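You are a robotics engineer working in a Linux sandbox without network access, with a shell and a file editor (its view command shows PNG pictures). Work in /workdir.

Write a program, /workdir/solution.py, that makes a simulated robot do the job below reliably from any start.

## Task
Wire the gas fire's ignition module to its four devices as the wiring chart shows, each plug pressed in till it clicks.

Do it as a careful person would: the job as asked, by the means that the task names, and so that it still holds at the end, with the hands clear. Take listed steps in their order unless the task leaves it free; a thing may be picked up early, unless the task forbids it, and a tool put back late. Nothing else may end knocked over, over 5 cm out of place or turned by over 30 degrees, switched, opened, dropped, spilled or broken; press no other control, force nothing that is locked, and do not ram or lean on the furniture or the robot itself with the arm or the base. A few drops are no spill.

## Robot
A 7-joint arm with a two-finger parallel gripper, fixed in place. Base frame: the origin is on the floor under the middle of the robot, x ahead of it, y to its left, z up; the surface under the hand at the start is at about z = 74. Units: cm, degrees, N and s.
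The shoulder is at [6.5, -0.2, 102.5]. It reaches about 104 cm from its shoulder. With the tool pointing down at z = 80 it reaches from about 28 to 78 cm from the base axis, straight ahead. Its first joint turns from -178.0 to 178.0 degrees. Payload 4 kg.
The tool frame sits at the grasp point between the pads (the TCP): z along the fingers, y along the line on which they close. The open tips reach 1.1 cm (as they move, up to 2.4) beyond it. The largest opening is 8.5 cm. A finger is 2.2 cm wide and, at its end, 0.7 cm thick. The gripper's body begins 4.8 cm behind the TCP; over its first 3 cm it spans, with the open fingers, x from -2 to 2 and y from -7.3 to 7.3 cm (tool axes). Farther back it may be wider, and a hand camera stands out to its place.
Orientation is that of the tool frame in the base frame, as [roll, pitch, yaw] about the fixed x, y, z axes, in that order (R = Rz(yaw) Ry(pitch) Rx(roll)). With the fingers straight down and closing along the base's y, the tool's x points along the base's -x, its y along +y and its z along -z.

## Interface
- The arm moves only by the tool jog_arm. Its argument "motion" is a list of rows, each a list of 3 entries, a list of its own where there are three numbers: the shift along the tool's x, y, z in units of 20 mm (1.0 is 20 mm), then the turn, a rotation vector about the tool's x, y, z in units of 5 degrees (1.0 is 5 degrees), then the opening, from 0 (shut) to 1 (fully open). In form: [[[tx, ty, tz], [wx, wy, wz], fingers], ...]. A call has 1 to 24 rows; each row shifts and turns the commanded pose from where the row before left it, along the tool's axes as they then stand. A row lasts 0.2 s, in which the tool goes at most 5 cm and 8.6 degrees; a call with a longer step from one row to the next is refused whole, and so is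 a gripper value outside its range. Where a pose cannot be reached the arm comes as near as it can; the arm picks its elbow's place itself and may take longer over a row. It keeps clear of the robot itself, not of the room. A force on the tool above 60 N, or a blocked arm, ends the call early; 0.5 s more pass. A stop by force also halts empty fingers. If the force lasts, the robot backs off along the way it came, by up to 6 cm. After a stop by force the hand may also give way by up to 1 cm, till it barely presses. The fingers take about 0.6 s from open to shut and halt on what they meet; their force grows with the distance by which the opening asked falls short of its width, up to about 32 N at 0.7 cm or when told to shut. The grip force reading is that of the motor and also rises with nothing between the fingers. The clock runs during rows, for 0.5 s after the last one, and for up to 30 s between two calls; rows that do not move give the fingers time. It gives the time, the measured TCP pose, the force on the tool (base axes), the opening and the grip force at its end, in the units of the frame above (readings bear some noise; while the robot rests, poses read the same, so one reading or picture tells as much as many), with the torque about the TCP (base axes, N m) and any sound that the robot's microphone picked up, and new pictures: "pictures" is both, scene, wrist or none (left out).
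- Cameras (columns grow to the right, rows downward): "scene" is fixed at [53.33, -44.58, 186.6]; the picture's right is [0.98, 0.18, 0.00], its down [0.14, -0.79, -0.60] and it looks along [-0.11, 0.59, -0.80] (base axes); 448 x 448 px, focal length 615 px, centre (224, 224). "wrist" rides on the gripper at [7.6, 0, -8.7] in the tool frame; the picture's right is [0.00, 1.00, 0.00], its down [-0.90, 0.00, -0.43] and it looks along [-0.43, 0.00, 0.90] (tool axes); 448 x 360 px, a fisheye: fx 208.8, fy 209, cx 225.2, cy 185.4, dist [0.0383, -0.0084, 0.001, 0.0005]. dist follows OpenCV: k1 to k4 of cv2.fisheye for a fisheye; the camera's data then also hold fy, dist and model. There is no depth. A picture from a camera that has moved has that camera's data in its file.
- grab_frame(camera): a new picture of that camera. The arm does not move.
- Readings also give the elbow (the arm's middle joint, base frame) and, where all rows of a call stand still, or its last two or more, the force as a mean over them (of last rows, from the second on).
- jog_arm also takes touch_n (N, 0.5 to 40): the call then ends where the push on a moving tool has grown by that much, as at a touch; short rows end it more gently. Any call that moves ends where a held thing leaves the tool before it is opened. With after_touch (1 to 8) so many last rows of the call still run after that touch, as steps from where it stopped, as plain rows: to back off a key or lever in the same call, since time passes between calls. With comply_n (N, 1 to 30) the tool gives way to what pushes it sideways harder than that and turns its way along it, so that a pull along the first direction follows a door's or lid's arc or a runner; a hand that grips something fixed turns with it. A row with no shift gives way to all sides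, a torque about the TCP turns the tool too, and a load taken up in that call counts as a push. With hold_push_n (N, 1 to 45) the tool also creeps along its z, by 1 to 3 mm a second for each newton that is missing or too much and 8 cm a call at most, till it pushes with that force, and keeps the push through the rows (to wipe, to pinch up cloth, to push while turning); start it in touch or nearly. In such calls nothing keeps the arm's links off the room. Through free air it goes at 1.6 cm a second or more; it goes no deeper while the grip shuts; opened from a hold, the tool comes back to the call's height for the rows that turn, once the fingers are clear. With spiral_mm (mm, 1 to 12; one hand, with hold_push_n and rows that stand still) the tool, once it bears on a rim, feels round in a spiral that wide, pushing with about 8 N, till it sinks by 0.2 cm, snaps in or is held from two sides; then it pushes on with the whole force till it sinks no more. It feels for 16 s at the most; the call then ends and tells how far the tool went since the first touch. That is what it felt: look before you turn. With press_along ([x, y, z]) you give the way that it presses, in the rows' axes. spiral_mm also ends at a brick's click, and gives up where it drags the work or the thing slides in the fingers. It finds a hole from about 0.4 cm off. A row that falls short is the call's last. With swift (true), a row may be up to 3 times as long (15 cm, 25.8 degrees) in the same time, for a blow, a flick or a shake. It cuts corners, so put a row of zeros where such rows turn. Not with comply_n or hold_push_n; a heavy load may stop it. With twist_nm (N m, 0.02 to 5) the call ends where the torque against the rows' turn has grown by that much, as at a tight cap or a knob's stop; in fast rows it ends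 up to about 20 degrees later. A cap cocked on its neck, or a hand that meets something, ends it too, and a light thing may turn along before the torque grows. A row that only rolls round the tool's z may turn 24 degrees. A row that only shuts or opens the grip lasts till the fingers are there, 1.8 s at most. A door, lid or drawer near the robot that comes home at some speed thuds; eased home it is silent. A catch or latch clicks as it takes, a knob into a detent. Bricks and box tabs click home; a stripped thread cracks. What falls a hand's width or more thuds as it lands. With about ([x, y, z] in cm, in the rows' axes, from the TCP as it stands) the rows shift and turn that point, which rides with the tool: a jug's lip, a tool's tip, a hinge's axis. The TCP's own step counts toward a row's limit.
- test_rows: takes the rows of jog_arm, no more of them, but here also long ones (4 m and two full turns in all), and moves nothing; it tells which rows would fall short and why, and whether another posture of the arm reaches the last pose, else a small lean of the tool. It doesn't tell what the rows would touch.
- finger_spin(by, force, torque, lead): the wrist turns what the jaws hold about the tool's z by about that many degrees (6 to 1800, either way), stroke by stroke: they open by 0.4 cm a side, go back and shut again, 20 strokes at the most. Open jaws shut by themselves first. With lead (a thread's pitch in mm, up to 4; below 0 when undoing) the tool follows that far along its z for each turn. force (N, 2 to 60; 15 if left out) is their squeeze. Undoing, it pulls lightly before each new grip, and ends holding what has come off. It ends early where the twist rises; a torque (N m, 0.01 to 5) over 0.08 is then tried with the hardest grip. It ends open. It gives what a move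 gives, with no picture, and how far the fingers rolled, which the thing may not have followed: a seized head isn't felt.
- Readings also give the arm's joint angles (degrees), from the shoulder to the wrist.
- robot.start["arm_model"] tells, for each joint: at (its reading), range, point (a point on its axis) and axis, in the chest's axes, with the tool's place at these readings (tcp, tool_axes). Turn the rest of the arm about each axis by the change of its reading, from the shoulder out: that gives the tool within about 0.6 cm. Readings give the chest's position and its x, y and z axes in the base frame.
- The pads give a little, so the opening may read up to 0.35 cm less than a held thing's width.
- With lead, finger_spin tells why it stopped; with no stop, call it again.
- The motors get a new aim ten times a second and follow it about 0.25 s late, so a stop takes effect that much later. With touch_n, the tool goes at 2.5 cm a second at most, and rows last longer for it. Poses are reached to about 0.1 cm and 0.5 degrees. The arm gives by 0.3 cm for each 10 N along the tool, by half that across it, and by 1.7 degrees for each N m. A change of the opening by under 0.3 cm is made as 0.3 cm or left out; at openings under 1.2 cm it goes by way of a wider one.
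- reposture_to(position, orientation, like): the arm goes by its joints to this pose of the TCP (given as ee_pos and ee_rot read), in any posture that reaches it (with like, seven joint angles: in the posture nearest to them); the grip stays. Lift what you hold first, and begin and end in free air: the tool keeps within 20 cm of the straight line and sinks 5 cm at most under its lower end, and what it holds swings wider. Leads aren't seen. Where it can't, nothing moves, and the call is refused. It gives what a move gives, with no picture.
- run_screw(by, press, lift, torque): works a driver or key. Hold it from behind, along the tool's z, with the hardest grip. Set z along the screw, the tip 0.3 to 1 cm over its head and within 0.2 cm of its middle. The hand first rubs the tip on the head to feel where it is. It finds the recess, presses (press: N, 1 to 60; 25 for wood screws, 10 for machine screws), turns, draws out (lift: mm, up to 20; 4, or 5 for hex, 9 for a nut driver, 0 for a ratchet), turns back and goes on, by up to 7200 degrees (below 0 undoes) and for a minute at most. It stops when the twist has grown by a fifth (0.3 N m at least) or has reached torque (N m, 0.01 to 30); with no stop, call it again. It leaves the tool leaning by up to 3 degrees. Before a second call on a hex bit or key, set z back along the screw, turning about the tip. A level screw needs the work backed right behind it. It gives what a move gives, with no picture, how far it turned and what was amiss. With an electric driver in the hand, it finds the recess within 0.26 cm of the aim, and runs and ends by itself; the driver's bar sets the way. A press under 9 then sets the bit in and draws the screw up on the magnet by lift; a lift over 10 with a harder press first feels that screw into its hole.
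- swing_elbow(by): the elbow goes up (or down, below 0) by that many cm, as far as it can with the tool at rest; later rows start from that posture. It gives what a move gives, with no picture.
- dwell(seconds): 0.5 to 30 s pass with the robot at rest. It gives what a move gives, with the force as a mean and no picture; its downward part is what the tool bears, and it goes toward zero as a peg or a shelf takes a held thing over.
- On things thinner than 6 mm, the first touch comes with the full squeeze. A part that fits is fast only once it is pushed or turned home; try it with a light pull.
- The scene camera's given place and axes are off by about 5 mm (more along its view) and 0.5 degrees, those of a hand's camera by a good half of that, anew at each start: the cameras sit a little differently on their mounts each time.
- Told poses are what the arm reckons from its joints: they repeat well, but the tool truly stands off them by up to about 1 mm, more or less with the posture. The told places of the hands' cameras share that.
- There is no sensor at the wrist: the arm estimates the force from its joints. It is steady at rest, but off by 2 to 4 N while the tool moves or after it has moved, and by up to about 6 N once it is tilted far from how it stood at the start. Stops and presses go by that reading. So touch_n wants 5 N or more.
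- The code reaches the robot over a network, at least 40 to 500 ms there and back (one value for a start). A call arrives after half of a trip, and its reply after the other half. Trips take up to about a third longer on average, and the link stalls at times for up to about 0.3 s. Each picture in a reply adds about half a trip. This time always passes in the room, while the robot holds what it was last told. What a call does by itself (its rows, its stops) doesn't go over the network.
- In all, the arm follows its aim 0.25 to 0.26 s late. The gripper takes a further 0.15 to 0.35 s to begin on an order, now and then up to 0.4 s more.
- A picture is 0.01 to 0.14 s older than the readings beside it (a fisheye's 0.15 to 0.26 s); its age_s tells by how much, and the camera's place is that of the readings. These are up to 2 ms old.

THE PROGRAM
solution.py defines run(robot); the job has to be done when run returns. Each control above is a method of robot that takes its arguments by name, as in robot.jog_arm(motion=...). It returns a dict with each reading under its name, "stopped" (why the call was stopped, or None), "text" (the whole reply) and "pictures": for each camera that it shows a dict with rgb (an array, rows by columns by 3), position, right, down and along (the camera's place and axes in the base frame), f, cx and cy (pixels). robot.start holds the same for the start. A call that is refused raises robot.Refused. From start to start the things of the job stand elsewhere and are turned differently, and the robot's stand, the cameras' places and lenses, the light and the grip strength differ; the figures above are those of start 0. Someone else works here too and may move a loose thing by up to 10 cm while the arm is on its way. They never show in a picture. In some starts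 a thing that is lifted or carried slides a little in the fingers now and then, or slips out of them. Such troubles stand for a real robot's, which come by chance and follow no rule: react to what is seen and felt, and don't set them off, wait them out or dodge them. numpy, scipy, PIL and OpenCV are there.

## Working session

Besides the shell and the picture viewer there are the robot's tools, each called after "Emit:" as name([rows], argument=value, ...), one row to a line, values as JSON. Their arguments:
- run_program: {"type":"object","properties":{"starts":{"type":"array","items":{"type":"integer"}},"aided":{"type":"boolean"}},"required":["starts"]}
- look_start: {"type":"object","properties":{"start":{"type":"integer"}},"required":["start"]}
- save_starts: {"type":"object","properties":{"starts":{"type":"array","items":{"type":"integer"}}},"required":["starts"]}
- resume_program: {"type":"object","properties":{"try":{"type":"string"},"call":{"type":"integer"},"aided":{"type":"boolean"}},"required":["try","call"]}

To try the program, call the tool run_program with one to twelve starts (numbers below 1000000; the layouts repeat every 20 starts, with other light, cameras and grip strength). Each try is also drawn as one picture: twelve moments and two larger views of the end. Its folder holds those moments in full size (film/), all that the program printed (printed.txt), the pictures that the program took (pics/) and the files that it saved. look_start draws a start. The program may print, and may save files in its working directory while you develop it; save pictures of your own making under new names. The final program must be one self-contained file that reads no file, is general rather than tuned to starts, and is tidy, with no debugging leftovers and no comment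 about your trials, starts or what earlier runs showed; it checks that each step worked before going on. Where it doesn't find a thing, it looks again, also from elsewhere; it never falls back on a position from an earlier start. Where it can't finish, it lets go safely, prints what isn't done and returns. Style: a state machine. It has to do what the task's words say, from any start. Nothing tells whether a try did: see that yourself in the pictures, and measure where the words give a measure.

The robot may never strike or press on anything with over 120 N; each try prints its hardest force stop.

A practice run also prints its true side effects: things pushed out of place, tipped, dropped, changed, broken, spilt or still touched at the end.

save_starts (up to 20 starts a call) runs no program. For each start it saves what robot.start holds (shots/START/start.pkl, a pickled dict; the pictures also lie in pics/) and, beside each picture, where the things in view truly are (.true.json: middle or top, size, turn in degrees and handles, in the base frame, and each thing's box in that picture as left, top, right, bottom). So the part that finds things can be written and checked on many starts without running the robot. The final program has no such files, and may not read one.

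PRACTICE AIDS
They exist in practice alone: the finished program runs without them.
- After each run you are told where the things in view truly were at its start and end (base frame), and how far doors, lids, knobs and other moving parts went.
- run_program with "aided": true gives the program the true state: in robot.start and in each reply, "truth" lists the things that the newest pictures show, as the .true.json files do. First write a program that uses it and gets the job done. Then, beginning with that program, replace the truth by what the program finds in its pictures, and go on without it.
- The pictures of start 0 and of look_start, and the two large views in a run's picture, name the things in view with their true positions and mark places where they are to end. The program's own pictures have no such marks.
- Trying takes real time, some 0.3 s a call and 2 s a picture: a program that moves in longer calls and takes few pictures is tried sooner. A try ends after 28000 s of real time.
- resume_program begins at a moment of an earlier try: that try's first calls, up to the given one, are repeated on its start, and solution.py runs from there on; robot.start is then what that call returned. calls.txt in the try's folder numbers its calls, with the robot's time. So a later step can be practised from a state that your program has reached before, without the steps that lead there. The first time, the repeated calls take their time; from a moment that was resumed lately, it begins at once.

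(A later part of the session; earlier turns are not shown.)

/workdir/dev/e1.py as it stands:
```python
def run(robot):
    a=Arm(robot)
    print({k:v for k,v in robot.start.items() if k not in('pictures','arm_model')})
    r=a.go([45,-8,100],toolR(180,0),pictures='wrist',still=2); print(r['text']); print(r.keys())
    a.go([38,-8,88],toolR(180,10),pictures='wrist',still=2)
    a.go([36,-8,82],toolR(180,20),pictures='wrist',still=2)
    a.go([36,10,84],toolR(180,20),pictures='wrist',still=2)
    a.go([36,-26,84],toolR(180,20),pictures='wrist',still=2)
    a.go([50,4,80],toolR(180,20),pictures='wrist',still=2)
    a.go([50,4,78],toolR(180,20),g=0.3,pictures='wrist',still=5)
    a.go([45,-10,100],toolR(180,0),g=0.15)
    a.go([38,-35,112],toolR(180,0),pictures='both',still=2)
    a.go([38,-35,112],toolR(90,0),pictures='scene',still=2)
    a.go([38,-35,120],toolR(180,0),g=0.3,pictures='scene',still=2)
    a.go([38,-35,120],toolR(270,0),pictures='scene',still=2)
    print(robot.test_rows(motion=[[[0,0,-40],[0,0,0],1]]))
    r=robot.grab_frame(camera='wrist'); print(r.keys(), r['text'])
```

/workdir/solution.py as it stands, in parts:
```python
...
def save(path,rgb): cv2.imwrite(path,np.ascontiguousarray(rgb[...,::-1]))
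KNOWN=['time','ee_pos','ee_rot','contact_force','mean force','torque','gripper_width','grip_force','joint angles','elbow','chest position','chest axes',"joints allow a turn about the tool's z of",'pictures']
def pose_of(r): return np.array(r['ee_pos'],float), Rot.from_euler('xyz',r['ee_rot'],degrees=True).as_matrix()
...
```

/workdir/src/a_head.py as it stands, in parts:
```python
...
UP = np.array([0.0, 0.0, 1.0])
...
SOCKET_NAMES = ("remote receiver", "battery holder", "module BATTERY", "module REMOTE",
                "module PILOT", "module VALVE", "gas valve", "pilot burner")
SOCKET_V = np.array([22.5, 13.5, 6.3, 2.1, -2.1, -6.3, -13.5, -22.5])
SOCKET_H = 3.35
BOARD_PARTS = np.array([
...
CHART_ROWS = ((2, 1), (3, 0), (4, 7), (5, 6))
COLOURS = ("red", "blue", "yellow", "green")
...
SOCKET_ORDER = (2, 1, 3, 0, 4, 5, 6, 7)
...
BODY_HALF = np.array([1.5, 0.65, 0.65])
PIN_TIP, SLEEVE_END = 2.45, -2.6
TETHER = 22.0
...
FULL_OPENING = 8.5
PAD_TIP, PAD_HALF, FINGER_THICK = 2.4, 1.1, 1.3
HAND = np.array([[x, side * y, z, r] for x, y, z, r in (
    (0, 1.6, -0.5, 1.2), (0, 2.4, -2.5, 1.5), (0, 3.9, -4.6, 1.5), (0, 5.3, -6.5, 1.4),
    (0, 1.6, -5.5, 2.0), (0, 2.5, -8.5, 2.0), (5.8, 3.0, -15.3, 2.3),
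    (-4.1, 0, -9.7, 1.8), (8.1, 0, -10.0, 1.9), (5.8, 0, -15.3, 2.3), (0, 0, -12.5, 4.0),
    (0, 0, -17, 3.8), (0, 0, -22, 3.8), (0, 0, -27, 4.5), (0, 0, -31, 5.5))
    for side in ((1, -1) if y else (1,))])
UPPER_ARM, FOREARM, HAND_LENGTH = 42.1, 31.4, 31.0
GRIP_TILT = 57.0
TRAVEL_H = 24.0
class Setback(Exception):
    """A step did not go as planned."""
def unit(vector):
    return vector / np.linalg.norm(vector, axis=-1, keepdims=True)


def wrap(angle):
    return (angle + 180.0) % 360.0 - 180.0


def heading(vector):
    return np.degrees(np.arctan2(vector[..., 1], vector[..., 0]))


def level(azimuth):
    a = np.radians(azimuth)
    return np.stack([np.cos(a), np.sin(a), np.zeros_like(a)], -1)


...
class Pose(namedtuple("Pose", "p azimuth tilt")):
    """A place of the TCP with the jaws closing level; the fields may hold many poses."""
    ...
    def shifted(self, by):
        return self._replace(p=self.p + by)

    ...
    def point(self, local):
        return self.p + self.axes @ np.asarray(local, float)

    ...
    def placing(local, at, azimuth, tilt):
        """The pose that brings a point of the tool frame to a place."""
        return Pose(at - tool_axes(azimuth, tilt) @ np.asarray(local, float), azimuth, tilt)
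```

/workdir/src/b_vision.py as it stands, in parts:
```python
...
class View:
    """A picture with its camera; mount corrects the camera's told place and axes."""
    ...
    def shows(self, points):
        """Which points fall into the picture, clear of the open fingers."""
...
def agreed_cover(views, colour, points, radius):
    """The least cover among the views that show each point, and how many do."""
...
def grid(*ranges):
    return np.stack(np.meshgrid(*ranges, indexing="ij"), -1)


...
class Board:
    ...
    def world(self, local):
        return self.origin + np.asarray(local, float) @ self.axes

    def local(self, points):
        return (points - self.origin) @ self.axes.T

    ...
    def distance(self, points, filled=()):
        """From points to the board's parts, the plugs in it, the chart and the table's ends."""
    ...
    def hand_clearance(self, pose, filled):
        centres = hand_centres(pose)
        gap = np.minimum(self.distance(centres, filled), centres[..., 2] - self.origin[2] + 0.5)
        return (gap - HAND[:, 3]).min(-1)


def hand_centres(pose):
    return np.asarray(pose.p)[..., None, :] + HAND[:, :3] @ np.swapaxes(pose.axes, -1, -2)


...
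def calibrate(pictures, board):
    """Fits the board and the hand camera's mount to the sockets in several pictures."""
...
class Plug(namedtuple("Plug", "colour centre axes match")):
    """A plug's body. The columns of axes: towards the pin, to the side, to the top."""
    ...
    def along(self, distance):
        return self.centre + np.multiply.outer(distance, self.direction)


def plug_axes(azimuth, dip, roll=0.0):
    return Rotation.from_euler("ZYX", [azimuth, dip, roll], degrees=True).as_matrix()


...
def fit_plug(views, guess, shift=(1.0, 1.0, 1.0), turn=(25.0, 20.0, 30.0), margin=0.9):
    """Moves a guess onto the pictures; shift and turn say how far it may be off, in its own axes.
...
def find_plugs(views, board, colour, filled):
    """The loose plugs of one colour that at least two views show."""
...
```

```bash
cd /workdir; sed -i 's/^SOCKET_H = 3.35/SOCKET_H = 3.5/' src/a_head.py
cat > src/c_arm.py <<'EOF'
# ---------------------------------------------------------------- the arm

class Arm:
    """Moves the tool through poses and keeps the latest readings."""

    def __init__(self, robot):
        self.robot = robot
        model = robot.start["arm_model"]
        self.shoulder = np.array([*model["point"][0][:2], model["point"][1][2]]) + robot.start["chest position"]
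        self.opening = FULL_OPENING
        self.heard = ""
        self._read(robot.start)
        self.aim = self.position, self.axes

    def _read(self, reply):
        self.reply = reply
        self.position = np.array(reply["ee_pos"], float)
        self.axes = Rotation.from_euler("xyz", reply["ee_rot"], degrees=True).as_matrix()
        self.width = reply["gripper_width"]
        self.force = np.array(reply.get("mean force", reply["contact_force"]), float)
        self.joints = np.array(reply["joint angles"], float)
        self.heard += " ".join(line for line in reply["text"].splitlines() if line.startswith("heard"))

    def bearing(self, place):
        return heading(place - self.shoulder)

    def unwound(self, azimuth, place, near=0.0):
        """That azimuth, give or take whole turns, with the last joint nearest to an angle."""
        middle = self.bearing(place) + near
        return middle + wrap(azimuth - middle)

    @property
    def pose(self):
        azimuth = self.unwound(heading(self.axes[:, 1]) + 90.0, self.position, self.joints[6])
        fingers = self.axes[:, 2]
        return Pose(self.position, azimuth, np.degrees(np.arctan2(fingers @ level(azimuth), -fingers[2])))

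    def slack(self, pose):
        """Degrees that the elbow and the wrist have left before their ends, the elbow near its top."""
        fingers = pose.axes[..., 2]
        wrist = pose.p - HAND_LENGTH * fingers - self.shoulder
        span = np.linalg.norm(wrist, axis=-1, keepdims=True)
        bend = np.degrees(np.arccos(np.clip(
            (span[..., 0] ** 2 - UPPER_ARM ** 2 - FOREARM ** 2) / (2 * UPPER_ARM * FOREARM), -1, 1)))
        line = wrist / span
        up = unit(UP - line * line[..., 2:])
        ahead = (UPPER_ARM ** 2 - FOREARM ** 2 + span ** 2) / (2 * span)
        out = np.sqrt(np.maximum(UPPER_ARM ** 2 - ahead ** 2, 0))
        forearms = [unit(wrist - ahead * line - out * (up * np.cos(a) + np.cross(line, up) * np.sin(a)))
                    for a in (-0.5, 0.0, 0.5)]
        flex = np.degrees(np.arccos(np.clip(np.max([(f * fingers).sum(-1) for f in forearms], axis=0), -1, 1)))
        return np.minimum(np.minimum(145.0 - bend, bend - 12.0), 117.0 - flex)

    def _rows(self, poses, start, step, turn):
        (p, axes), last, rows = start, self.pose._replace(p=start[0]), []
        for pose in poses:
            swing = np.hypot(pose.azimuth - last.azimuth, pose.tilt - last.tilt)
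            count = max(1, int(np.ceil(max(np.linalg.norm(pose.p - last.p) / step, swing / turn))))
            for k in range(1, count + 1):
                via = last.towards(pose, k / count)
                spin = np.degrees(Rotation.from_matrix(axes.T @ via.axes).as_rotvec())
                rows.append([(axes.T @ (via.p - p) / 2).tolist(), (spin / 5).tolist(),
                             self.opening / FULL_OPENING])
                p, axes = via.p, via.axes
            last = pose
        return rows, (p, axes)

    def move(self, *poses, step=3.5, rest=0, picture="none", pressing=False, **options):
        """Goes through the poses and tells why it stopped early, if it did.

        It starts from where the tool is or, when pressing, from where it was last told to be."""
        rows, self.aim = self._rows(poses, self.aim if pressing else (self.position, self.axes), step, 7.0)
        rows += [[[0, 0, 0], [0, 0, 0], self.opening / FULL_OPENING]] * (rest if picture == "none" else max(rest, 2))
        size = int(np.ceil(len(rows) / np.ceil(len(rows) / 24)))
        for k in range(0, len(rows), size):
            self._read(self.robot.jog_arm(motion=rows[k:k + size], **options,
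                                          pictures=picture if k + size >= len(rows) else "none"))
            if self.reply["stopped"]:
                self.aim = self.position, self.axes
                return self.reply["stopped"]
        return None

    def miss(self, pose):
        turn = np.degrees(Rotation.from_matrix(self.axes.T @ pose.axes).magnitude())
        return max(np.linalg.norm(self.position - pose.p), turn / 8)

    def go(self, *poses, within=0.6, **options):
        """Like move, but the last pose has to be reached."""
        for attempt in range(3):
            stopped = self.move(*(poses if attempt == 0 else poses[-1:]), **options)
            if stopped:
                raise Setback(stopped)
            if self.miss(poses[-1]) < within:
                return
        if self.miss(poses[-1]) > 0.6:
            raise Setback("a pose is out of reach")

    def grip(self, opening, picture="none"):
        self.opening = float(np.clip(opening, 0, FULL_OPENING))
        return self.move(rest=3, pressing=True, picture=picture)

    def can_reach(self, *poses):
        rows, _ = self._rows(poses, (self.position, self.axes), 60.0, 60.0)
        return len(rows) <= 24 and "row" not in str(self.robot.test_rows(motion=rows).get("would fall short", ""))

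    def straighten(self):
        """Brings the elbow back to its top; the tool has to point down, in free air."""
        if abs(self.joints[2]) < 35 and abs(self.joints[4]) < 60 and self.joints[5] > 0:
            return
        bearing = float(self.bearing(self.position))
        like = [bearing, 20.0, 0.0, 90.0, 0.0, 70.0, float(wrap(self.pose.azimuth - bearing))]
        try:
            self._read(self.robot.reposture_to(position=self.reply["ee_pos"],
                                               orientation=self.reply["ee_rot"], like=like))
        except self.robot.Refused:
            return
        self.aim = self.position, self.axes


EOF
cat > src/d_plan.py <<'EOF'
# ---------------------------------------------------------------- planning

Pick = namedtuple("Pick", "pose opening cost")
Seat = namedtuple("Seat", "place azimuth cost")


def lowest_corner(tilt):
    return np.array([-PAD_HALF * np.sign(tilt), 0.0, PAD_TIP])


def pad_pose(place, azimuth, tilt, lift):
    """The pads round a plug that lies flat at a place, their lowest corner lift over its underside."""
    t = np.radians(tilt)
    height = lift - BODY_HALF[2] + PAD_HALF * abs(np.sin(t))
    ahead = (BODY_HALF[2] - height) * np.tan(t) - 0.75 * np.sin(t)
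    return Pose.placing([0, 0, PAD_TIP], place + height * UP + ahead * level(azimuth), azimuth, tilt)


class Scene:
    """What lies about, as one round of pictures shows it."""

    def __init__(self, views, board, filled):
        self.views, self.board, self.filled = views, board, dict(filled)
        loose = [colour for colour in COLOURS if list(filled.values()).count(colour) < 2]
        self.plugs = [plug for colour in loose for plug in find_plugs(views, board, colour, filled)]

    def cable(self, points, colours=COLOURS):
        """How surely a lead passes through each point."""
        return np.max([agreed_cover(self.views, colour, points, 0.2)[0] for colour in colours], axis=0)

    def plug_gap(self, points, apart_from):
        """From points to the nearest other loose plug."""
        spines = [plug.along(np.linspace(-1.8, 1.8, 5)) for plug in self.plugs
                  if np.linalg.norm(plug.centre - apart_from.centre) > 0.8]
        if not spines:
            return np.full(points.shape[:-1], 99.0)
        return np.linalg.norm(points[..., None, :] - np.concatenate(spines), axis=-1).min(-1) - 0.75


def plan_picks(scene, arm, plug):
    """Ways to take a plug from above, the best first."""
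    board, picks = scene.board, []
    table = board.origin[2]
    for tilt in (0.0, -12.0, 12.0, -25.0, 25.0, -40.0):
        if not -26 < tilt + plug.dip < GRIP_TILT + 3:
            continue
        for opening, slide, lift in grid([3.0, 2.3], [0.0, -0.5, 0.5], [0.22, 0.55]).reshape(-1, 3):
            azimuth = arm.unwound(heading(plug.direction), plug.centre)
            flat = pad_pose(plug.along(slide), azimuth, tilt + plug.dip, lift)
            spin = Rotation.from_rotvec(np.radians(plug.dip) * level(azimuth + 90.0))
            pose = Pose(plug.along(slide) + spin.apply(flat.p - plug.along(slide)), azimuth, tilt)
            pose = pose.shifted(max(table + 0.2 - pose.point(lowest_corner(tilt))[2], 0) * UP)
            across = np.linspace(0.85, opening / 2 + 0.75, 5)
            tips = pose.p + grid(np.linspace(-PAD_HALF, PAD_HALF, 5), np.r_[across, -across],
                                 [PAD_TIP]).reshape(-1, 3) @ pose.axes.T
            room = min(board.hand_clearance(pose, scene.filled), board.distance(tips, scene.filled).min() + 0.5)
            slack = min(arm.slack(pose), arm.slack(pose.shifted(4 * UP)))
            if room < 0.5 or slack < 2:
                continue
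            under = tips * [1, 1, 0] + (table + 0.2) * UP
            cables = np.mean(scene.cable(under[tips[:, 2] < table + 0.5]) > 0.5) if lift < 0.5 else 0.0
            cost = (abs(tilt) / 25 + abs(slide) + 3 * (lift - 0.22) + (3.0 - opening) + 15 * np.nan_to_num(cables)
                    + 12 * max(0.2 - scene.plug_gap(tips, plug).min(), 0) + 3 * max(1.5 - room, 0)
                    + 0.3 * max(15 - slack, 0))
            picks.append(Pick(pose, opening, cost))
    return sorted(picks, key=lambda pick: pick.cost)


def plan_seats(scene, arm, plug, start, socket, anchor):
    """Clear spots of the table, and headings, at which the hand can lean back; the best first.

    start is the pose in which the plug is taken, anchor the socket of the lead's other end."""
    board = scene.board
    options = grid(np.arange(10.0, 28.1, 1.5), np.arange(-36.0, 36.1, 2.0), np.arange(0.0, 360.0, 15.0)).reshape(-1, 3)
    place = board.world(np.c_[options[:, :2], np.full(len(options), BODY_HALF[2])])
    azimuth = arm.unwound(board.azimuth + options[:, 2], place)
    leaning = pad_pose(place, azimuth, GRIP_TILT, 0.2)
    slack = np.min([arm.slack(leaning), arm.slack(leaning.shifted(6 * UP)),
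                    arm.slack(pad_pose(place, azimuth, 0.0, 0.2))], axis=0)
    keep = (slack > 6) & (np.abs(azimuth - arm.bearing(place)) < 155)
    tail = place - 5.0 * level(azimuth)
    if anchor is not None:
        keep &= np.linalg.norm(tail - board.socket(anchor), axis=1) < TETHER - 2
    place, azimuth, slack, tail = place[keep], azimuth[keep], slack[keep], tail[keep]
    room = np.min([board.hand_clearance(pad_pose(place, azimuth, tilt, 0.2), scene.filled)
                   for tilt in (0.0, 30.0, GRIP_TILT)], axis=0)
    foot = grid(np.arange(-3.6, 3.1, 0.6), np.arange(-1.8, 1.9, 0.6)).reshape(-1, 2)
    foot = (place[:, None] + foot[:, :1] * level(azimuth)[:, None]
            + foot[:, 1:] * level(azimuth + 90.0)[:, None] - 0.45 * UP)
    own = np.linalg.norm(foot - plug.along(-1.5), axis=-1) < 6.0
    others = [colour for colour in COLOURS if colour != plug.colour]
    cluttered = (scene.cable(foot, others) > 0.35).sum(1) + 0.5 * ((scene.cable(foot, [plug.colour]) > 0.35) & ~own).sum(1)
    source = plug.along(-10.0) if anchor is None else (plug.along(-10.0) + board.socket(anchor)) / 2
    kink = np.abs(wrap(azimuth - heading(place - source)))
    cost = (2.0 * np.minimum(cluttered, 5) + 4 * np.maximum(1.5 - scene.plug_gap(foot, plug).min(1), 0)
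            + 0.06 * np.linalg.norm(place - plug.centre, axis=1) + np.abs(azimuth - start.azimuth) / 70
            + 0.12 * np.maximum(np.linalg.norm(place - board.socket(socket), axis=1) - 19, 0)
            + (kink / 60) ** 2 + 0.15 * np.maximum(20 - slack, 0) + np.maximum(2.0 - room, 0)
            + 0.2 * np.maximum(15 - board.local(place)[:, 0], 0))
    cost[room < 0.8] = np.inf
    return [Seat(place[k], azimuth[k], cost[k]) for k in np.argsort(cost)[:200] if np.isfinite(cost[k])]


def plan_leans(scene, arm, socket, tip, tilt, start, other_end):
    """Azimuths in which the hand can press a plug into a socket, the best first."""
    board = scene.board
    place = board.socket(socket)
    azimuth = arm.bearing(place) + np.arange(-165.0, 166.0, 7.5)
    pose = Pose.placing(tip, place - UP, azimuth, tilt)
    slack = np.minimum(arm.slack(pose), arm.slack(pose.shifted(8 * UP)))
    room = board.hand_clearance(pose, scene.filled)
    centres = hand_centres(pose)
    crowd = sum((np.linalg.norm(centres - board.socket(k) - 7 * UP, axis=-1) - HAND[:, 3] < 4).sum(1)
                for k in scene.filled)
    towards = np.maximum(level(azimuth) @ unit((other_end - place) * [1, 1, 0]) + 0.3, 0)
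    cost = (np.abs(azimuth - start) / 70 + 0.25 * np.maximum(15 - slack, 0) + 2 * np.maximum(1.5 - room, 0)
            + 0.4 * crowd + 3 * towards)
    return [azimuth[k] for k in np.argsort(cost) if slack[k] > 3 and room[k] > 0.3]


EOF
cat > src/e_job.py <<'EOF'
# ---------------------------------------------------------------- the job

class Job:
    """A state machine: each state is a method that returns the next one."""
    MAX_TRIES = 8

    def __init__(self, robot):
        self.robot, self.arm = robot, Arm(robot)
        self.board, self.mount, self.scene = None, np.zeros(6), None
        self.wanted = {socket: colour for colour, row in zip(COLOURS, CHART_ROWS) for socket in row}
        self.filled = {}
        self.tries = dict.fromkeys(SOCKET_ORDER, 0)
        self.socket = self.plug = self.pick = self.seat = self.held = None

    def run(self):
        state = self.find_board
        while state is not None:
            try:
                state = state()
            except (Setback, self.robot.Refused) as trouble:
                print(f"{state.__name__}: {trouble}")
                state = self.recover if state != self.recover else None

    # -- helpers

    def view(self):
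        return View(self.arm.reply["pictures"]["wrist"], self.mount)

    def over(self, u, v, h, turn=0.0, tilt=0.0):
        """A pose over the table, drawn towards the robot as far as the arm needs it."""
        place = self.board.world([u, v, h])
        while True:
            pose = Pose(place, self.arm.unwound(self.board.azimuth + turn, place), tilt)
            if self.arm.slack(pose) > 10 or np.linalg.norm((place - self.arm.shoulder)[:2]) < 45:
                return pose
            place = place - level(self.arm.bearing(place))

    def rise(self):
        """Up to the travelling height, the fingers pointing down."""
        now = self.arm.pose
        u, v, h = self.board.local(now.p)
        if h < TRAVEL_H - 1:
            top = self.over(min(u, 22.0), v, TRAVEL_H)._replace(azimuth=now.azimuth)
            self.arm.move(now.shifted(min(8.0, TRAVEL_H - h) * UP), top)

    def partner(self, socket):
        return next(sum(row) - socket for row in CHART_ROWS if socket in row)

    def anchor(self):
        other = self.partner(self.socket)
        return other if other in self.filled else None

    def holding(self):
        return self.arm.opening == 0 and 0.9 < self.arm.width < 2.1

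    # -- states

    def find_board(self):
        for camera in ("scene", "wrist"):
            self.board = find_board(View(self.robot.start["pictures"][camera]))
            if self.board:
                return self.measure_board
        return self.finish

    def measure_board(self):
        self.rise()
        self.arm.go(self.over(12, 0, TRAVEL_H))
        self.arm.straighten()
        pictures = []
        for place in ((2, 10, 15, -75, 10), (2, -2, 15, -80, -10), (0, -14, 14, 0, 0), (3, 12, 14, 0, -15),
                      (2, 2, 15, 80, -10), (2, -12, 15, 75, 10)):
            pose = self.over(*place)
            if self.arm.slack(pose) < 5:
                pose = pose._replace(tilt=0.0)
            self.arm.move(pose, picture="wrist")
            pictures.append(self.arm.reply["pictures"]["wrist"])
        result = calibrate(pictures, self.board)
        if result is None:
            return self.finish
        self.board, self.mount = result
        return self.survey

    def survey(self):
        self.rise()
        self.arm.opening = FULL_OPENING
        side = 1 if self.board.local(self.arm.position)[1] > 0 else -1
        views = []
        for u, v in ((13, 22 * side), (6, 0), (13, -22 * side)):
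            self.arm.move(self.over(u, v, TRAVEL_H), step=4.5, picture="wrist")
            views.append(self.view())
        self.arm.straighten()
        self.scene = Scene(views, self.board, self.filled)
        return self.choose

    def choose(self):
        waiting = [k for k in SOCKET_ORDER if k not in self.filled and self.tries[k] < self.MAX_TRIES]
        if not waiting:
            return self.finish
        self.socket = waiting[0]
        self.tries[self.socket] += 1
        choices = []
        for plug in self.scene.plugs:
            if plug.colour == self.wanted[self.socket]:
                picks = plan_picks(self.scene, self.arm, plug)
                if picks:
                    far = np.linalg.norm(plug.centre - self.board.socket(self.socket))
                    choices.append((picks[0].cost + 0.05 * far, plug))
        if not choices:
            raise Setback("no plug to take")
        self.plug = min(choices, key=lambda choice: choice[0])[1]
        return self.approach

    def approach(self):
        arm = self.arm
        pose = plan_picks(self.scene, arm, self.plug)[0].pose
        choices = []
        for turns in (-360.0, 0.0, 360.0):
            start = pose._replace(azimuth=pose.azimuth + turns)
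            wound = abs(start.azimuth - arm.bearing(start.p))
            if wound < 190:
                seats = plan_seats(self.scene, arm, self.plug, start, self.socket, self.anchor())
                if seats:
                    choices.append((seats[0].cost + max(wound - 165, 0) / 10, start, seats))
        if not choices:
            raise Setback("no clear spot to set the plug on")
        _, start, seats = min(choices, key=lambda choice: choice[0])
        u, v, _ = self.board.local(start.p)
        arm.opening = 5.0
        hover = start.shifted(4.5 * UP)
        arm.go(self.over(min(u, 24.0), v, TRAVEL_H)._replace(azimuth=start.azimuth), hover.shifted(4 * UP), hover,
               picture="wrist")
        close = self.view()
        plug, _ = fit_plug([close] + [view for view in self.scene.views if view.shows(self.plug.centre)],
                           self.plug, shift=(0.4, 0.4, 0.3), turn=(20.0, 8.0, 8.0))
        if plug.match < 0.55:
            raise Setback("the plug is no longer there")
        self.plug = settled(plug, self.board)
        picks = plan_picks(self.scene, arm, self.plug)
        if not picks:
            raise Setback("no way to take the plug")
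        pose = picks[0].pose
        self.pick = picks[0]._replace(pose=pose._replace(azimuth=start.azimuth + wrap(pose.azimuth - start.azimuth)))
        for self.seat in seats[:40:4]:
            if arm.can_reach(self.pick.pose, self.pick.pose.shifted(4 * UP),
                             pad_pose(self.seat.place + 3 * UP, self.seat.azimuth, 0.0, 0.2),
                             *(pad_pose(self.seat.place, self.seat.azimuth, tilt, 0.2) for tilt in (0.0, 30.0, GRIP_TILT)),
                             pad_pose(self.seat.place + 6 * UP, self.seat.azimuth, GRIP_TILT, 0.2)):
                return self.take
        raise Setback("the arm cannot follow the plan")

    def take(self):
        arm, pose = self.arm, self.pick.pose
        arm.opening = self.pick.opening
        arm.go(pose.shifted(2.0 * UP), rest=2, within=0.12)
        if arm.move(pose, step=0.5, touch_n=7) and arm.position[2] > pose.p[2] + 0.45:
            raise Setback("the fingers landed on something")
        arm.grip(0)
        if not self.holding():
            raise Setback("the jaws missed the plug")
        self.held = arm.axes.T @ (self.plug.centre - arm.position) * [1, 0, 1]
        return self.set_down

    def set_down(self):
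        arm, seat, now = self.arm, self.seat, self.arm.pose
        tilt = now.tilt + self.plug.dip
        down = Pose.placing(self.held, seat.place, seat.azimuth, tilt)
        down = down.shifted(max(self.board.origin[2] + 0.2 - down.point(lowest_corner(tilt))[2], 0) * UP)
        way = np.linspace(self.plug.centre, seat.place, 12) + 2.5 * UP
        lift = 3.0 if self.board.distance(way, self.filled).min() > 2.5 else 9.5
        height = max(now.p[2] + 2.0, down.p[2] + lift)
        arm.go(now.shifted((height - now.p[2]) * UP), down.shifted((height - down.p[2]) * UP), down.shifted(1.5 * UP),
               step=2.5, within=0.3)
        if not self.holding():
            raise Setback("the plug slipped out")
        if arm.move(down, step=0.5, touch_n=7) and arm.position[2] > down.p[2] + 0.7:
            raise Setback("the plug landed on something")
        return self.lean_back

    def lean_back(self):
        arm, seat = self.arm, self.seat
        arm.grip(arm.width + 0.4)
        first = arm.pose.tilt
        poses = [pad_pose(seat.place, seat.azimuth, tilt, 0.2)
                 for tilt in np.linspace(first, GRIP_TILT, int(abs(GRIP_TILT - first) / 7) + 2)]
        arm.go(*poses, within=0.15)
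        arm.grip(0, picture="wrist")
        if not self.holding() or arm.width > 1.5:
            raise Setback("the plug does not lie square in the jaws")
        guess = Plug(self.plug.colour, seat.place, plug_axes(seat.azimuth, 0.0), 0.0)
        plug, _ = fit_plug([self.view()], guess, shift=(1.0, 0.15, 0.08), turn=(1.0, 4.0, 2.0), margin=1.3)
        self.plug = plug
        if plug.match < 0.5:
            raise Setback("the plug is not seen in the jaws")
        tip = seat.place + ((plug.centre - seat.place) @ guess.direction + PIN_TIP) * guess.direction
        self.held = arm.axes.T @ (tip - arm.position) * [1, 0, 1]
        self.lean = arm.pose.tilt - 90.0
        return self.carry

    def carry(self):
        arm, now = self.arm, self.arm.pose
        place, anchor = self.board.socket(self.socket), self.anchor()
        others = [plug.centre for plug in self.scene.plugs
                  if plug.colour == self.plug.colour and np.linalg.norm(plug.centre - self.pick.pose.p) > 4]
        other_end = self.board.socket(anchor) if anchor is not None else others[0] if others else self.seat.place
        for azimuth in plan_leans(self.scene, arm, self.socket, self.held, self.lean, now.azimuth, other_end)[:12]:
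            lifted = now.shifted(4 * UP)
            start = lifted.point(self.held)
            midway = (start + place) / 2
            midway[2] = place[2] + 5.5
            way = [lifted, Pose.placing(self.held, midway, (now.azimuth + azimuth) / 2, 0.0),
                   Pose.placing(self.held, place + 5.5 * UP, azimuth, self.lean),
                   Pose.placing(self.held, place + 1.2 * UP, azimuth, self.lean)]
            if arm.can_reach(*way, way[-1].shifted(-3 * UP)):
                break
        else:
            raise Setback("the arm cannot bring the plug to its socket")
        self.hover = way[-1]
        arm.go(*way[:-1], step=2.5)
        arm.go(way[-1], step=1.0, within=0.1, picture="wrist")
        if not self.holding():
            raise Setback("the plug slipped out")
        return self.press

    def press(self):
        arm = self.arm
        face = self.board.socket(self.socket)[2]
        idle = arm.force[2]
        arm.heard = ""
        arm.move(self.hover.shifted(-2.0 * UP), step=0.3, touch_n=7, rest=0)
        for _ in range(8):
            depth = face - arm.pose.point(self.held)[2]
            if "snap" in arm.heard or arm.force[2] - idle > 40:
                break
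            if depth < 0.2:
                raise Setback("the pin missed the socket")
            arm.move(self.hover._replace(p=arm.aim[0] - 0.35 * UP), pressing=True, rest=2)
        if "snap" not in arm.heard:
            raise Setback("no click")
        self.filled[self.socket] = self.plug.colour
        return self.let_go

    def let_go(self):
        arm = self.arm
        arm.move(arm.pose, pressing=True)
        arm.grip(2.2)
        now = arm.pose
        arm.move(now.shifted(-5.0 * now.axes[:, 2]), step=0.8, touch_n=8)
        return self.survey

    def recover(self):
        arm = self.arm
        if self.holding():
            arm.move(arm.pose.shifted(2 * UP))
        arm.grip(4.5)
        return self.survey

    def finish(self):
        for socket in SOCKET_ORDER:
            if socket not in self.filled:
                print(f"Not done: the {self.wanted[socket]} plug is not in the {SOCKET_NAMES[socket]} socket.")
        return None


def settled(plug, board):
    """A plug that is measured as nearly flat on the table lies flat on it."""
    if abs(plug.dip) > 6 or board.local(plug.centre)[2] > BODY_HALF[2] + 0.2:
        return plug
    centre = np.array([*plug.centre[:2], board.origin[2] + BODY_HALF[2]])
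    return plug._replace(centre=centre, axes=plug_axes(heading(plug.direction), 0.0))


def run(robot):
    Job(robot).run()
EOF
cat > dev/debug.py <<'EOF'


# ================= dev only
import pickle as _pk, time as _tm
np.set_printoptions(precision=2, suppress=True, linewidth=200)
class _Log:
    def __init__(s, robot):
        s._r=robot; s.start=robot.start; s.Refused=robot.Refused; s.n=0; s.truth=robot.start.get('truth',[]); s.log=[]; s.state=''
    def __getattr__(s,name):
        f=getattr(s._r,name)
        def call(**kw):
            s.n+=1
            r=f(**kw)
            if r.get('truth'): s.truth=r['truth']
            s.log.append((s.n,name,s.state,{k:v for k,v in kw.items()},{k:v for k,v in r.items() if k!='pictures'},{c:{k:v for k,v in p.items() if k!='rgb'} for c,p in r.get('pictures',{}).items()}))
            if name=='test_rows':
                if 'row' in str(r.get('would fall short','')) or s.n<30: print('      #%d test: %s'%(s.n,r['text'][:140]))
            elif 'ee_pos' in r:
                extra=[l for l in r['text'].split('\n') if l.split(':')[0] not in _KNOWN]
                if VERBOSE or extra or r['stopped'] or s.state in ('press','let_go'):
                    print('      #%d %s t=%.0f p=%s F=%s w=%.2f J=%s %s'%(s.n,name[:4],r['time'],np.array(r['ee_pos']),np.array(r.get('mean force',r['contact_force'])),r['gripper_width'],np.round(r['joint angles']).astype(int),' | '.join(extra)[:220]))
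            return r
        return call
_KNOWN=['time','ee_pos','ee_rot','contact_force','mean force','torque','gripper_width','grip_force','joint angles','elbow','chest position','chest axes',"joints allow a turn about the tool's z of",'pictures']
def _tdir(t):
    y,k=np.radians([t['yaw'],t['tilt']]); return np.array([np.sin(y)*np.sin(k),-np.cos(y)*np.sin(k),-np.cos(k)])
def _near(L,colour,c):
    ts=[t for t in L.truth if t['name']==colour+' plug']
    return min(ts,key=lambda t:np.linalg.norm(t['centre']-c)) if ts else None
def _cmp(job,L,p):
    t=_near(L,p.colour,p.centre); s='%s %s az%.0f dip%.0f m%.2f'%(p.colour[0],job.board.local(p.centre),wrap(heading(p.direction)-job.board.azimuth),p.dip,p.match)
    if t: s+=' | err %s ang %.0f tilt %s'%(p.centre-t['centre'],np.degrees(np.arccos(np.clip(_tdir(t)@p.direction,-1,1))),t['tilt'])
    return s
def _after(job,L,name):
    b=job.board
    if name=='measure_board': print('  board',b.origin,round(b.azimuth,2),job.mount[:3],np.degrees(job.mount[3:]))
    if name=='survey':
        for p in job.scene.plugs:
            t=_near(L,p.colour,p.centre)
            if VERBOSE or (t and (np.linalg.norm(p.centre-t['centre'])>.35 or _tdir(t)@p.direction<.97)): print('   ',_cmp(job,L,p))
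        for t in L.truth:
            if 'plug' in t['name']:
                q=b.local(np.array(t['centre']))
                seated=abs(q[0])<.4 and abs(q[2]-5)<.25 and t['tilt']<5
                if not seated and not any(np.linalg.norm(p.centre-t['centre'])<1 for p in job.scene.plugs): print('    MISSED',t['name'],q,t['yaw'],t['tilt'])
    if name=='approach' and job.pick is not None:
        print('  socket',job.socket,'try',job.tries[job.socket],_cmp(job,L,job.plug))
        print('    pick tilt %.0f open %.1f cost %.1f az %.0f; seat %s az %.0f cost %.1f'%(job.pick.pose.tilt,job.pick.opening,job.pick.cost,job.pick.pose.azimuth-b.azimuth,b.local(job.seat.place)[:2],job.seat.azimuth-b.azimuth,job.seat.cost))
    if name in('take','set_down','lean_back','carry'):
        a=job.arm; t=_near(L,job.plug.colour,a.position)
        if t:
            d=a.axes.T@_tdir(t); tip=a.axes.T@(np.array(t['centre'])+PIN_TIP*_tdir(t)-a.position)
            print('    %s: w %.2f true tip %s gamma %.1f side %.1f'%(name,a.width,tip,np.degrees(np.arctan2(d[0],d[2])),np.degrees(np.arcsin(d[1]))), ('held %s lean %.1f az %.0f'%(job.held,job.lean,a.pose.azimuth-b.azimuth)) if name in('lean_back','carry') and hasattr(job,'lean') else '')
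        if name=='lean_back': print('    ',_cmp(job,L,job.plug))
def run(robot):
    import functools
    L=_Log(robot); job=Job(L); t0=_tm.time()
    def wrapstate(name):
        f=getattr(job,name)
        @functools.wraps(f)
        def g():
            L.state=name
            if VERBOSE or name in('survey','recover'): print('[%s] #%d'%(name,L.n))
            try: return f()
            finally:
                try: _after(job,L,name)
                except Exception as e: print('dbg',repr(e))
        setattr(job,name,g)
    for n in STATES:
        if hasattr(job,n): wrapstate(n)
    try:
        if 'PRE' in globals(): PRE(job)
        job.run()
        if job.board is not None:
            for t in L.truth:
                if 'plug' in t['name']: print('END',t['name'],job.board.local(np.array(t['centre'])),t['tilt'])
    finally:
        _pk.dump(dict(log=L.log,board=None if job.board is None else (*job.board.origin,job.board.azimuth),mount=job.mount),open('log.pkl','wb'))
        print('RESULT filled',len(job.filled),'tries',list(job.tries.values()),'real %.0f'%(_tm.time()-t0))
STATES='find_board measure_board read_chart survey choose approach take set_down lean_back carry check_grip press let_go inspect recover finish fetch clear_socket'.split()
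EOF
cat > build.sh <<'EOF'
#!/bin/bash
cd /workdir; cat src/*.py > solution.py
if [ "$1" != final ]; then cat dev/debug.py >> solution.py; echo "VERBOSE=${1:-0}" >> solution.py; [ -n "$2" ] && cat $2 >> solution.py; fi
python3 -c "import solution"
EOF
chmod +x build.sh; cat > dev/pre.py <<'EOF'
Job.MAX_TRIES=2
EOF
./build.sh 0 dev/pre.py
```

```text
(no output)
```

Emit:
run_program(starts=[2], aided=true)

```text
start 2: the program ran to its end; ended at 481 s after 223 calls; force stops 0; side effects: none; picture: runs/008_start2/film.png
truly, at the start (base frame, cm): red lead middle [56.8, -20.7, 74.3]; red plug middle [46.7, -15.1, 74.6], turned -90.0 degrees; red plug middle [46.6, -26.1, 74.6], turned -90.0 degrees; blue lead middle [62.2, -1.6, 74.3]; blue plug middle [52.1, 4.1, 74.6], turned -91.0 degrees; blue plug middle [51.9, -6.9, 74.6], turned -91.0 degrees; yellow lead middle [58.6, 11.8, 74.3]; yellow plug middle [51.2, 20.7, 74.6], turned -112.0 degrees; yellow plug middle [47.1, 10.5, 74.6], turned -112.0 degrees; green lead middle [60.1, -28.3, 74.4]; green plug middle [51.3, -20.9, 74.6], turned -102.0 degrees; green plug middle [49.1, -31.6, 74.6], turned -102.0 degrees
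truly, at the end (base frame, cm): red lead middle [28.9, -4.7, 76.8]; red plug middle [27.3, -7.6, 74.6], turned 62.0 degrees; red plug middle [26.3, -10.1, 74.7], turned 42.0 degrees; blue lead middle [35.4, 1.3, 81.6]; blue plug middle [31.3, 12.5, 79.0], turned 109.0 degrees; blue plug middle [31.4, -7.9, 79.2], turned -17.0 degrees; yellow lead middle [24.1, -10.4, 72.0]; yellow plug middle [31.5, -14.2, 78.3], turned 74.0 degrees; yellow plug middle [26.0, -8.1, 76.1], turned 24.0 degrees; green lead middle [34.2, -11.8, 80.2]; green plug middle [35.1, -21.1, 78.3], turned -41.0 degrees; green plug middle [31.3, -16.2, 79.1], turned -4.0 degrees; wiring chart middle [80.6, -9.5, 87.3], turned -83.0 degrees
s was asked; the commanded pose now lies on the row's line, as far along as the tool got
press: the pin missed the socket
[recover] #201
[survey] #203
    g [  4.17 -10.63   4.49] az-131 dip-12 m0.80 | err [0.29 0.39 0.19] ang 12 tilt 90
    MISSED red plug [-3.97  2.45  0.6 ] 62.0 90
    MISSED red plug [-4.96 -0.05  0.7 ] 42.0 90
    MISSED yellow plug [ 0.25 -4.13  4.3 ] 74.0 90
    MISSED yellow plug [-5.27  1.95  2.1 ] 24.0 90
choose: no plug to take
[recover] #207
[survey] #208
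    g [  4.2  -10.64   4.55] az-130 dip-11 m0.80 | err [0.32 0.38 0.24] ang 11 tilt 90
    MISSED red plug [-3.97  2.45  0.6 ] 62.0 90
    MISSED red plug [-4.96 -0.05  0.7 ] 42.0 90
    MISSED yellow plug [ 0.25 -4.13  4.3 ] 74.0 90
    MISSED yellow plug [-5.27  1.95  2.1 ] 24.0 90
choose: no plug to take
[recover] #211
[survey] #212
    g [  4.16 -10.66   4.5 ] az-130 dip-12 m0.78 | err [0.29 0.37 0.2 ] ang 12 tilt 90
    MISSED red plug [-3.97  2.45  0.6 ] 62.0 90
    MISSED red plug [-4.96 -0.05  0.7 ] 42.0 90
    MISSED yellow plug [ 0.25 -4.13  4.3 ] 74.0 90
    MISSED yellow plug [-5.27  1.95  2.1 ] 24.0 90
choose: no plug to take
[recover] #215
[survey] #216
    g [  4.24 -10.64   4.57] az-131 dip-11 m0.79 | err [0.37 0.39 0.27] ang 11 tilt 90
    MISSED red plug [-3.97  2.45  0.6 ] 62.0 90
    MISSED red plug [-4.96 -0.05  0.7 ] 42.0 90
    MISSED yellow plug [ 0.25 -4.13  4.3 ] 74.0 90
    MISSED yellow plug [-5.27  1.95  2.1 ] 24.0 90
choose: no plug to take
[recover] #219
[survey] #220
    g [  4.21 -10.59   4.53] az-131 dip-12 m0.78 | err [0.33 0.43 0.23] ang 12 tilt 90
    MISSED red plug [-3.97  2.45  0.6 ] 62.0 90
    MISSED red plug [-4.96 -0.05  0.7 ] 42.0 90
    MISSED yellow plug [ 0.25 -4.13  4.3 ] 74.0 90
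    MISSED yellow plug [-5.27  1.95  2.1 ] 24.0 90
Not done: the red plug is not in the module BATTERY socket.
Not done: the red plug is not in the battery holder socket.
Not done: the yellow plug is not in the module PILOT socket.
Not done: the green plug is not in the module VALVE socket.
Not done: the green plug is not in the gas valve socket.
Not done: the yellow plug is not in the pilot burner socket.
END red plug [-3.97  2.45  0.6 ] 90
END red plug [-4.96 -0.05  0.7 ] 90
END blue plug [-0.03 22.57  5.  ] 0
END blue plug [0.13 2.17 5.2 ] 2
END yellow plug [ 0.25 -4.13  4.3 ] 90
END yellow plug [-5.27  1.95  2.1 ] 90
END green plug [  3.87 -11.02   4.3 ] 90
END green plug [ 0.06 -6.13  5.1 ] 3
RESULT filled 2 tries [2, 2, 1, 1, 2, 2, 2, 2] real 665
```

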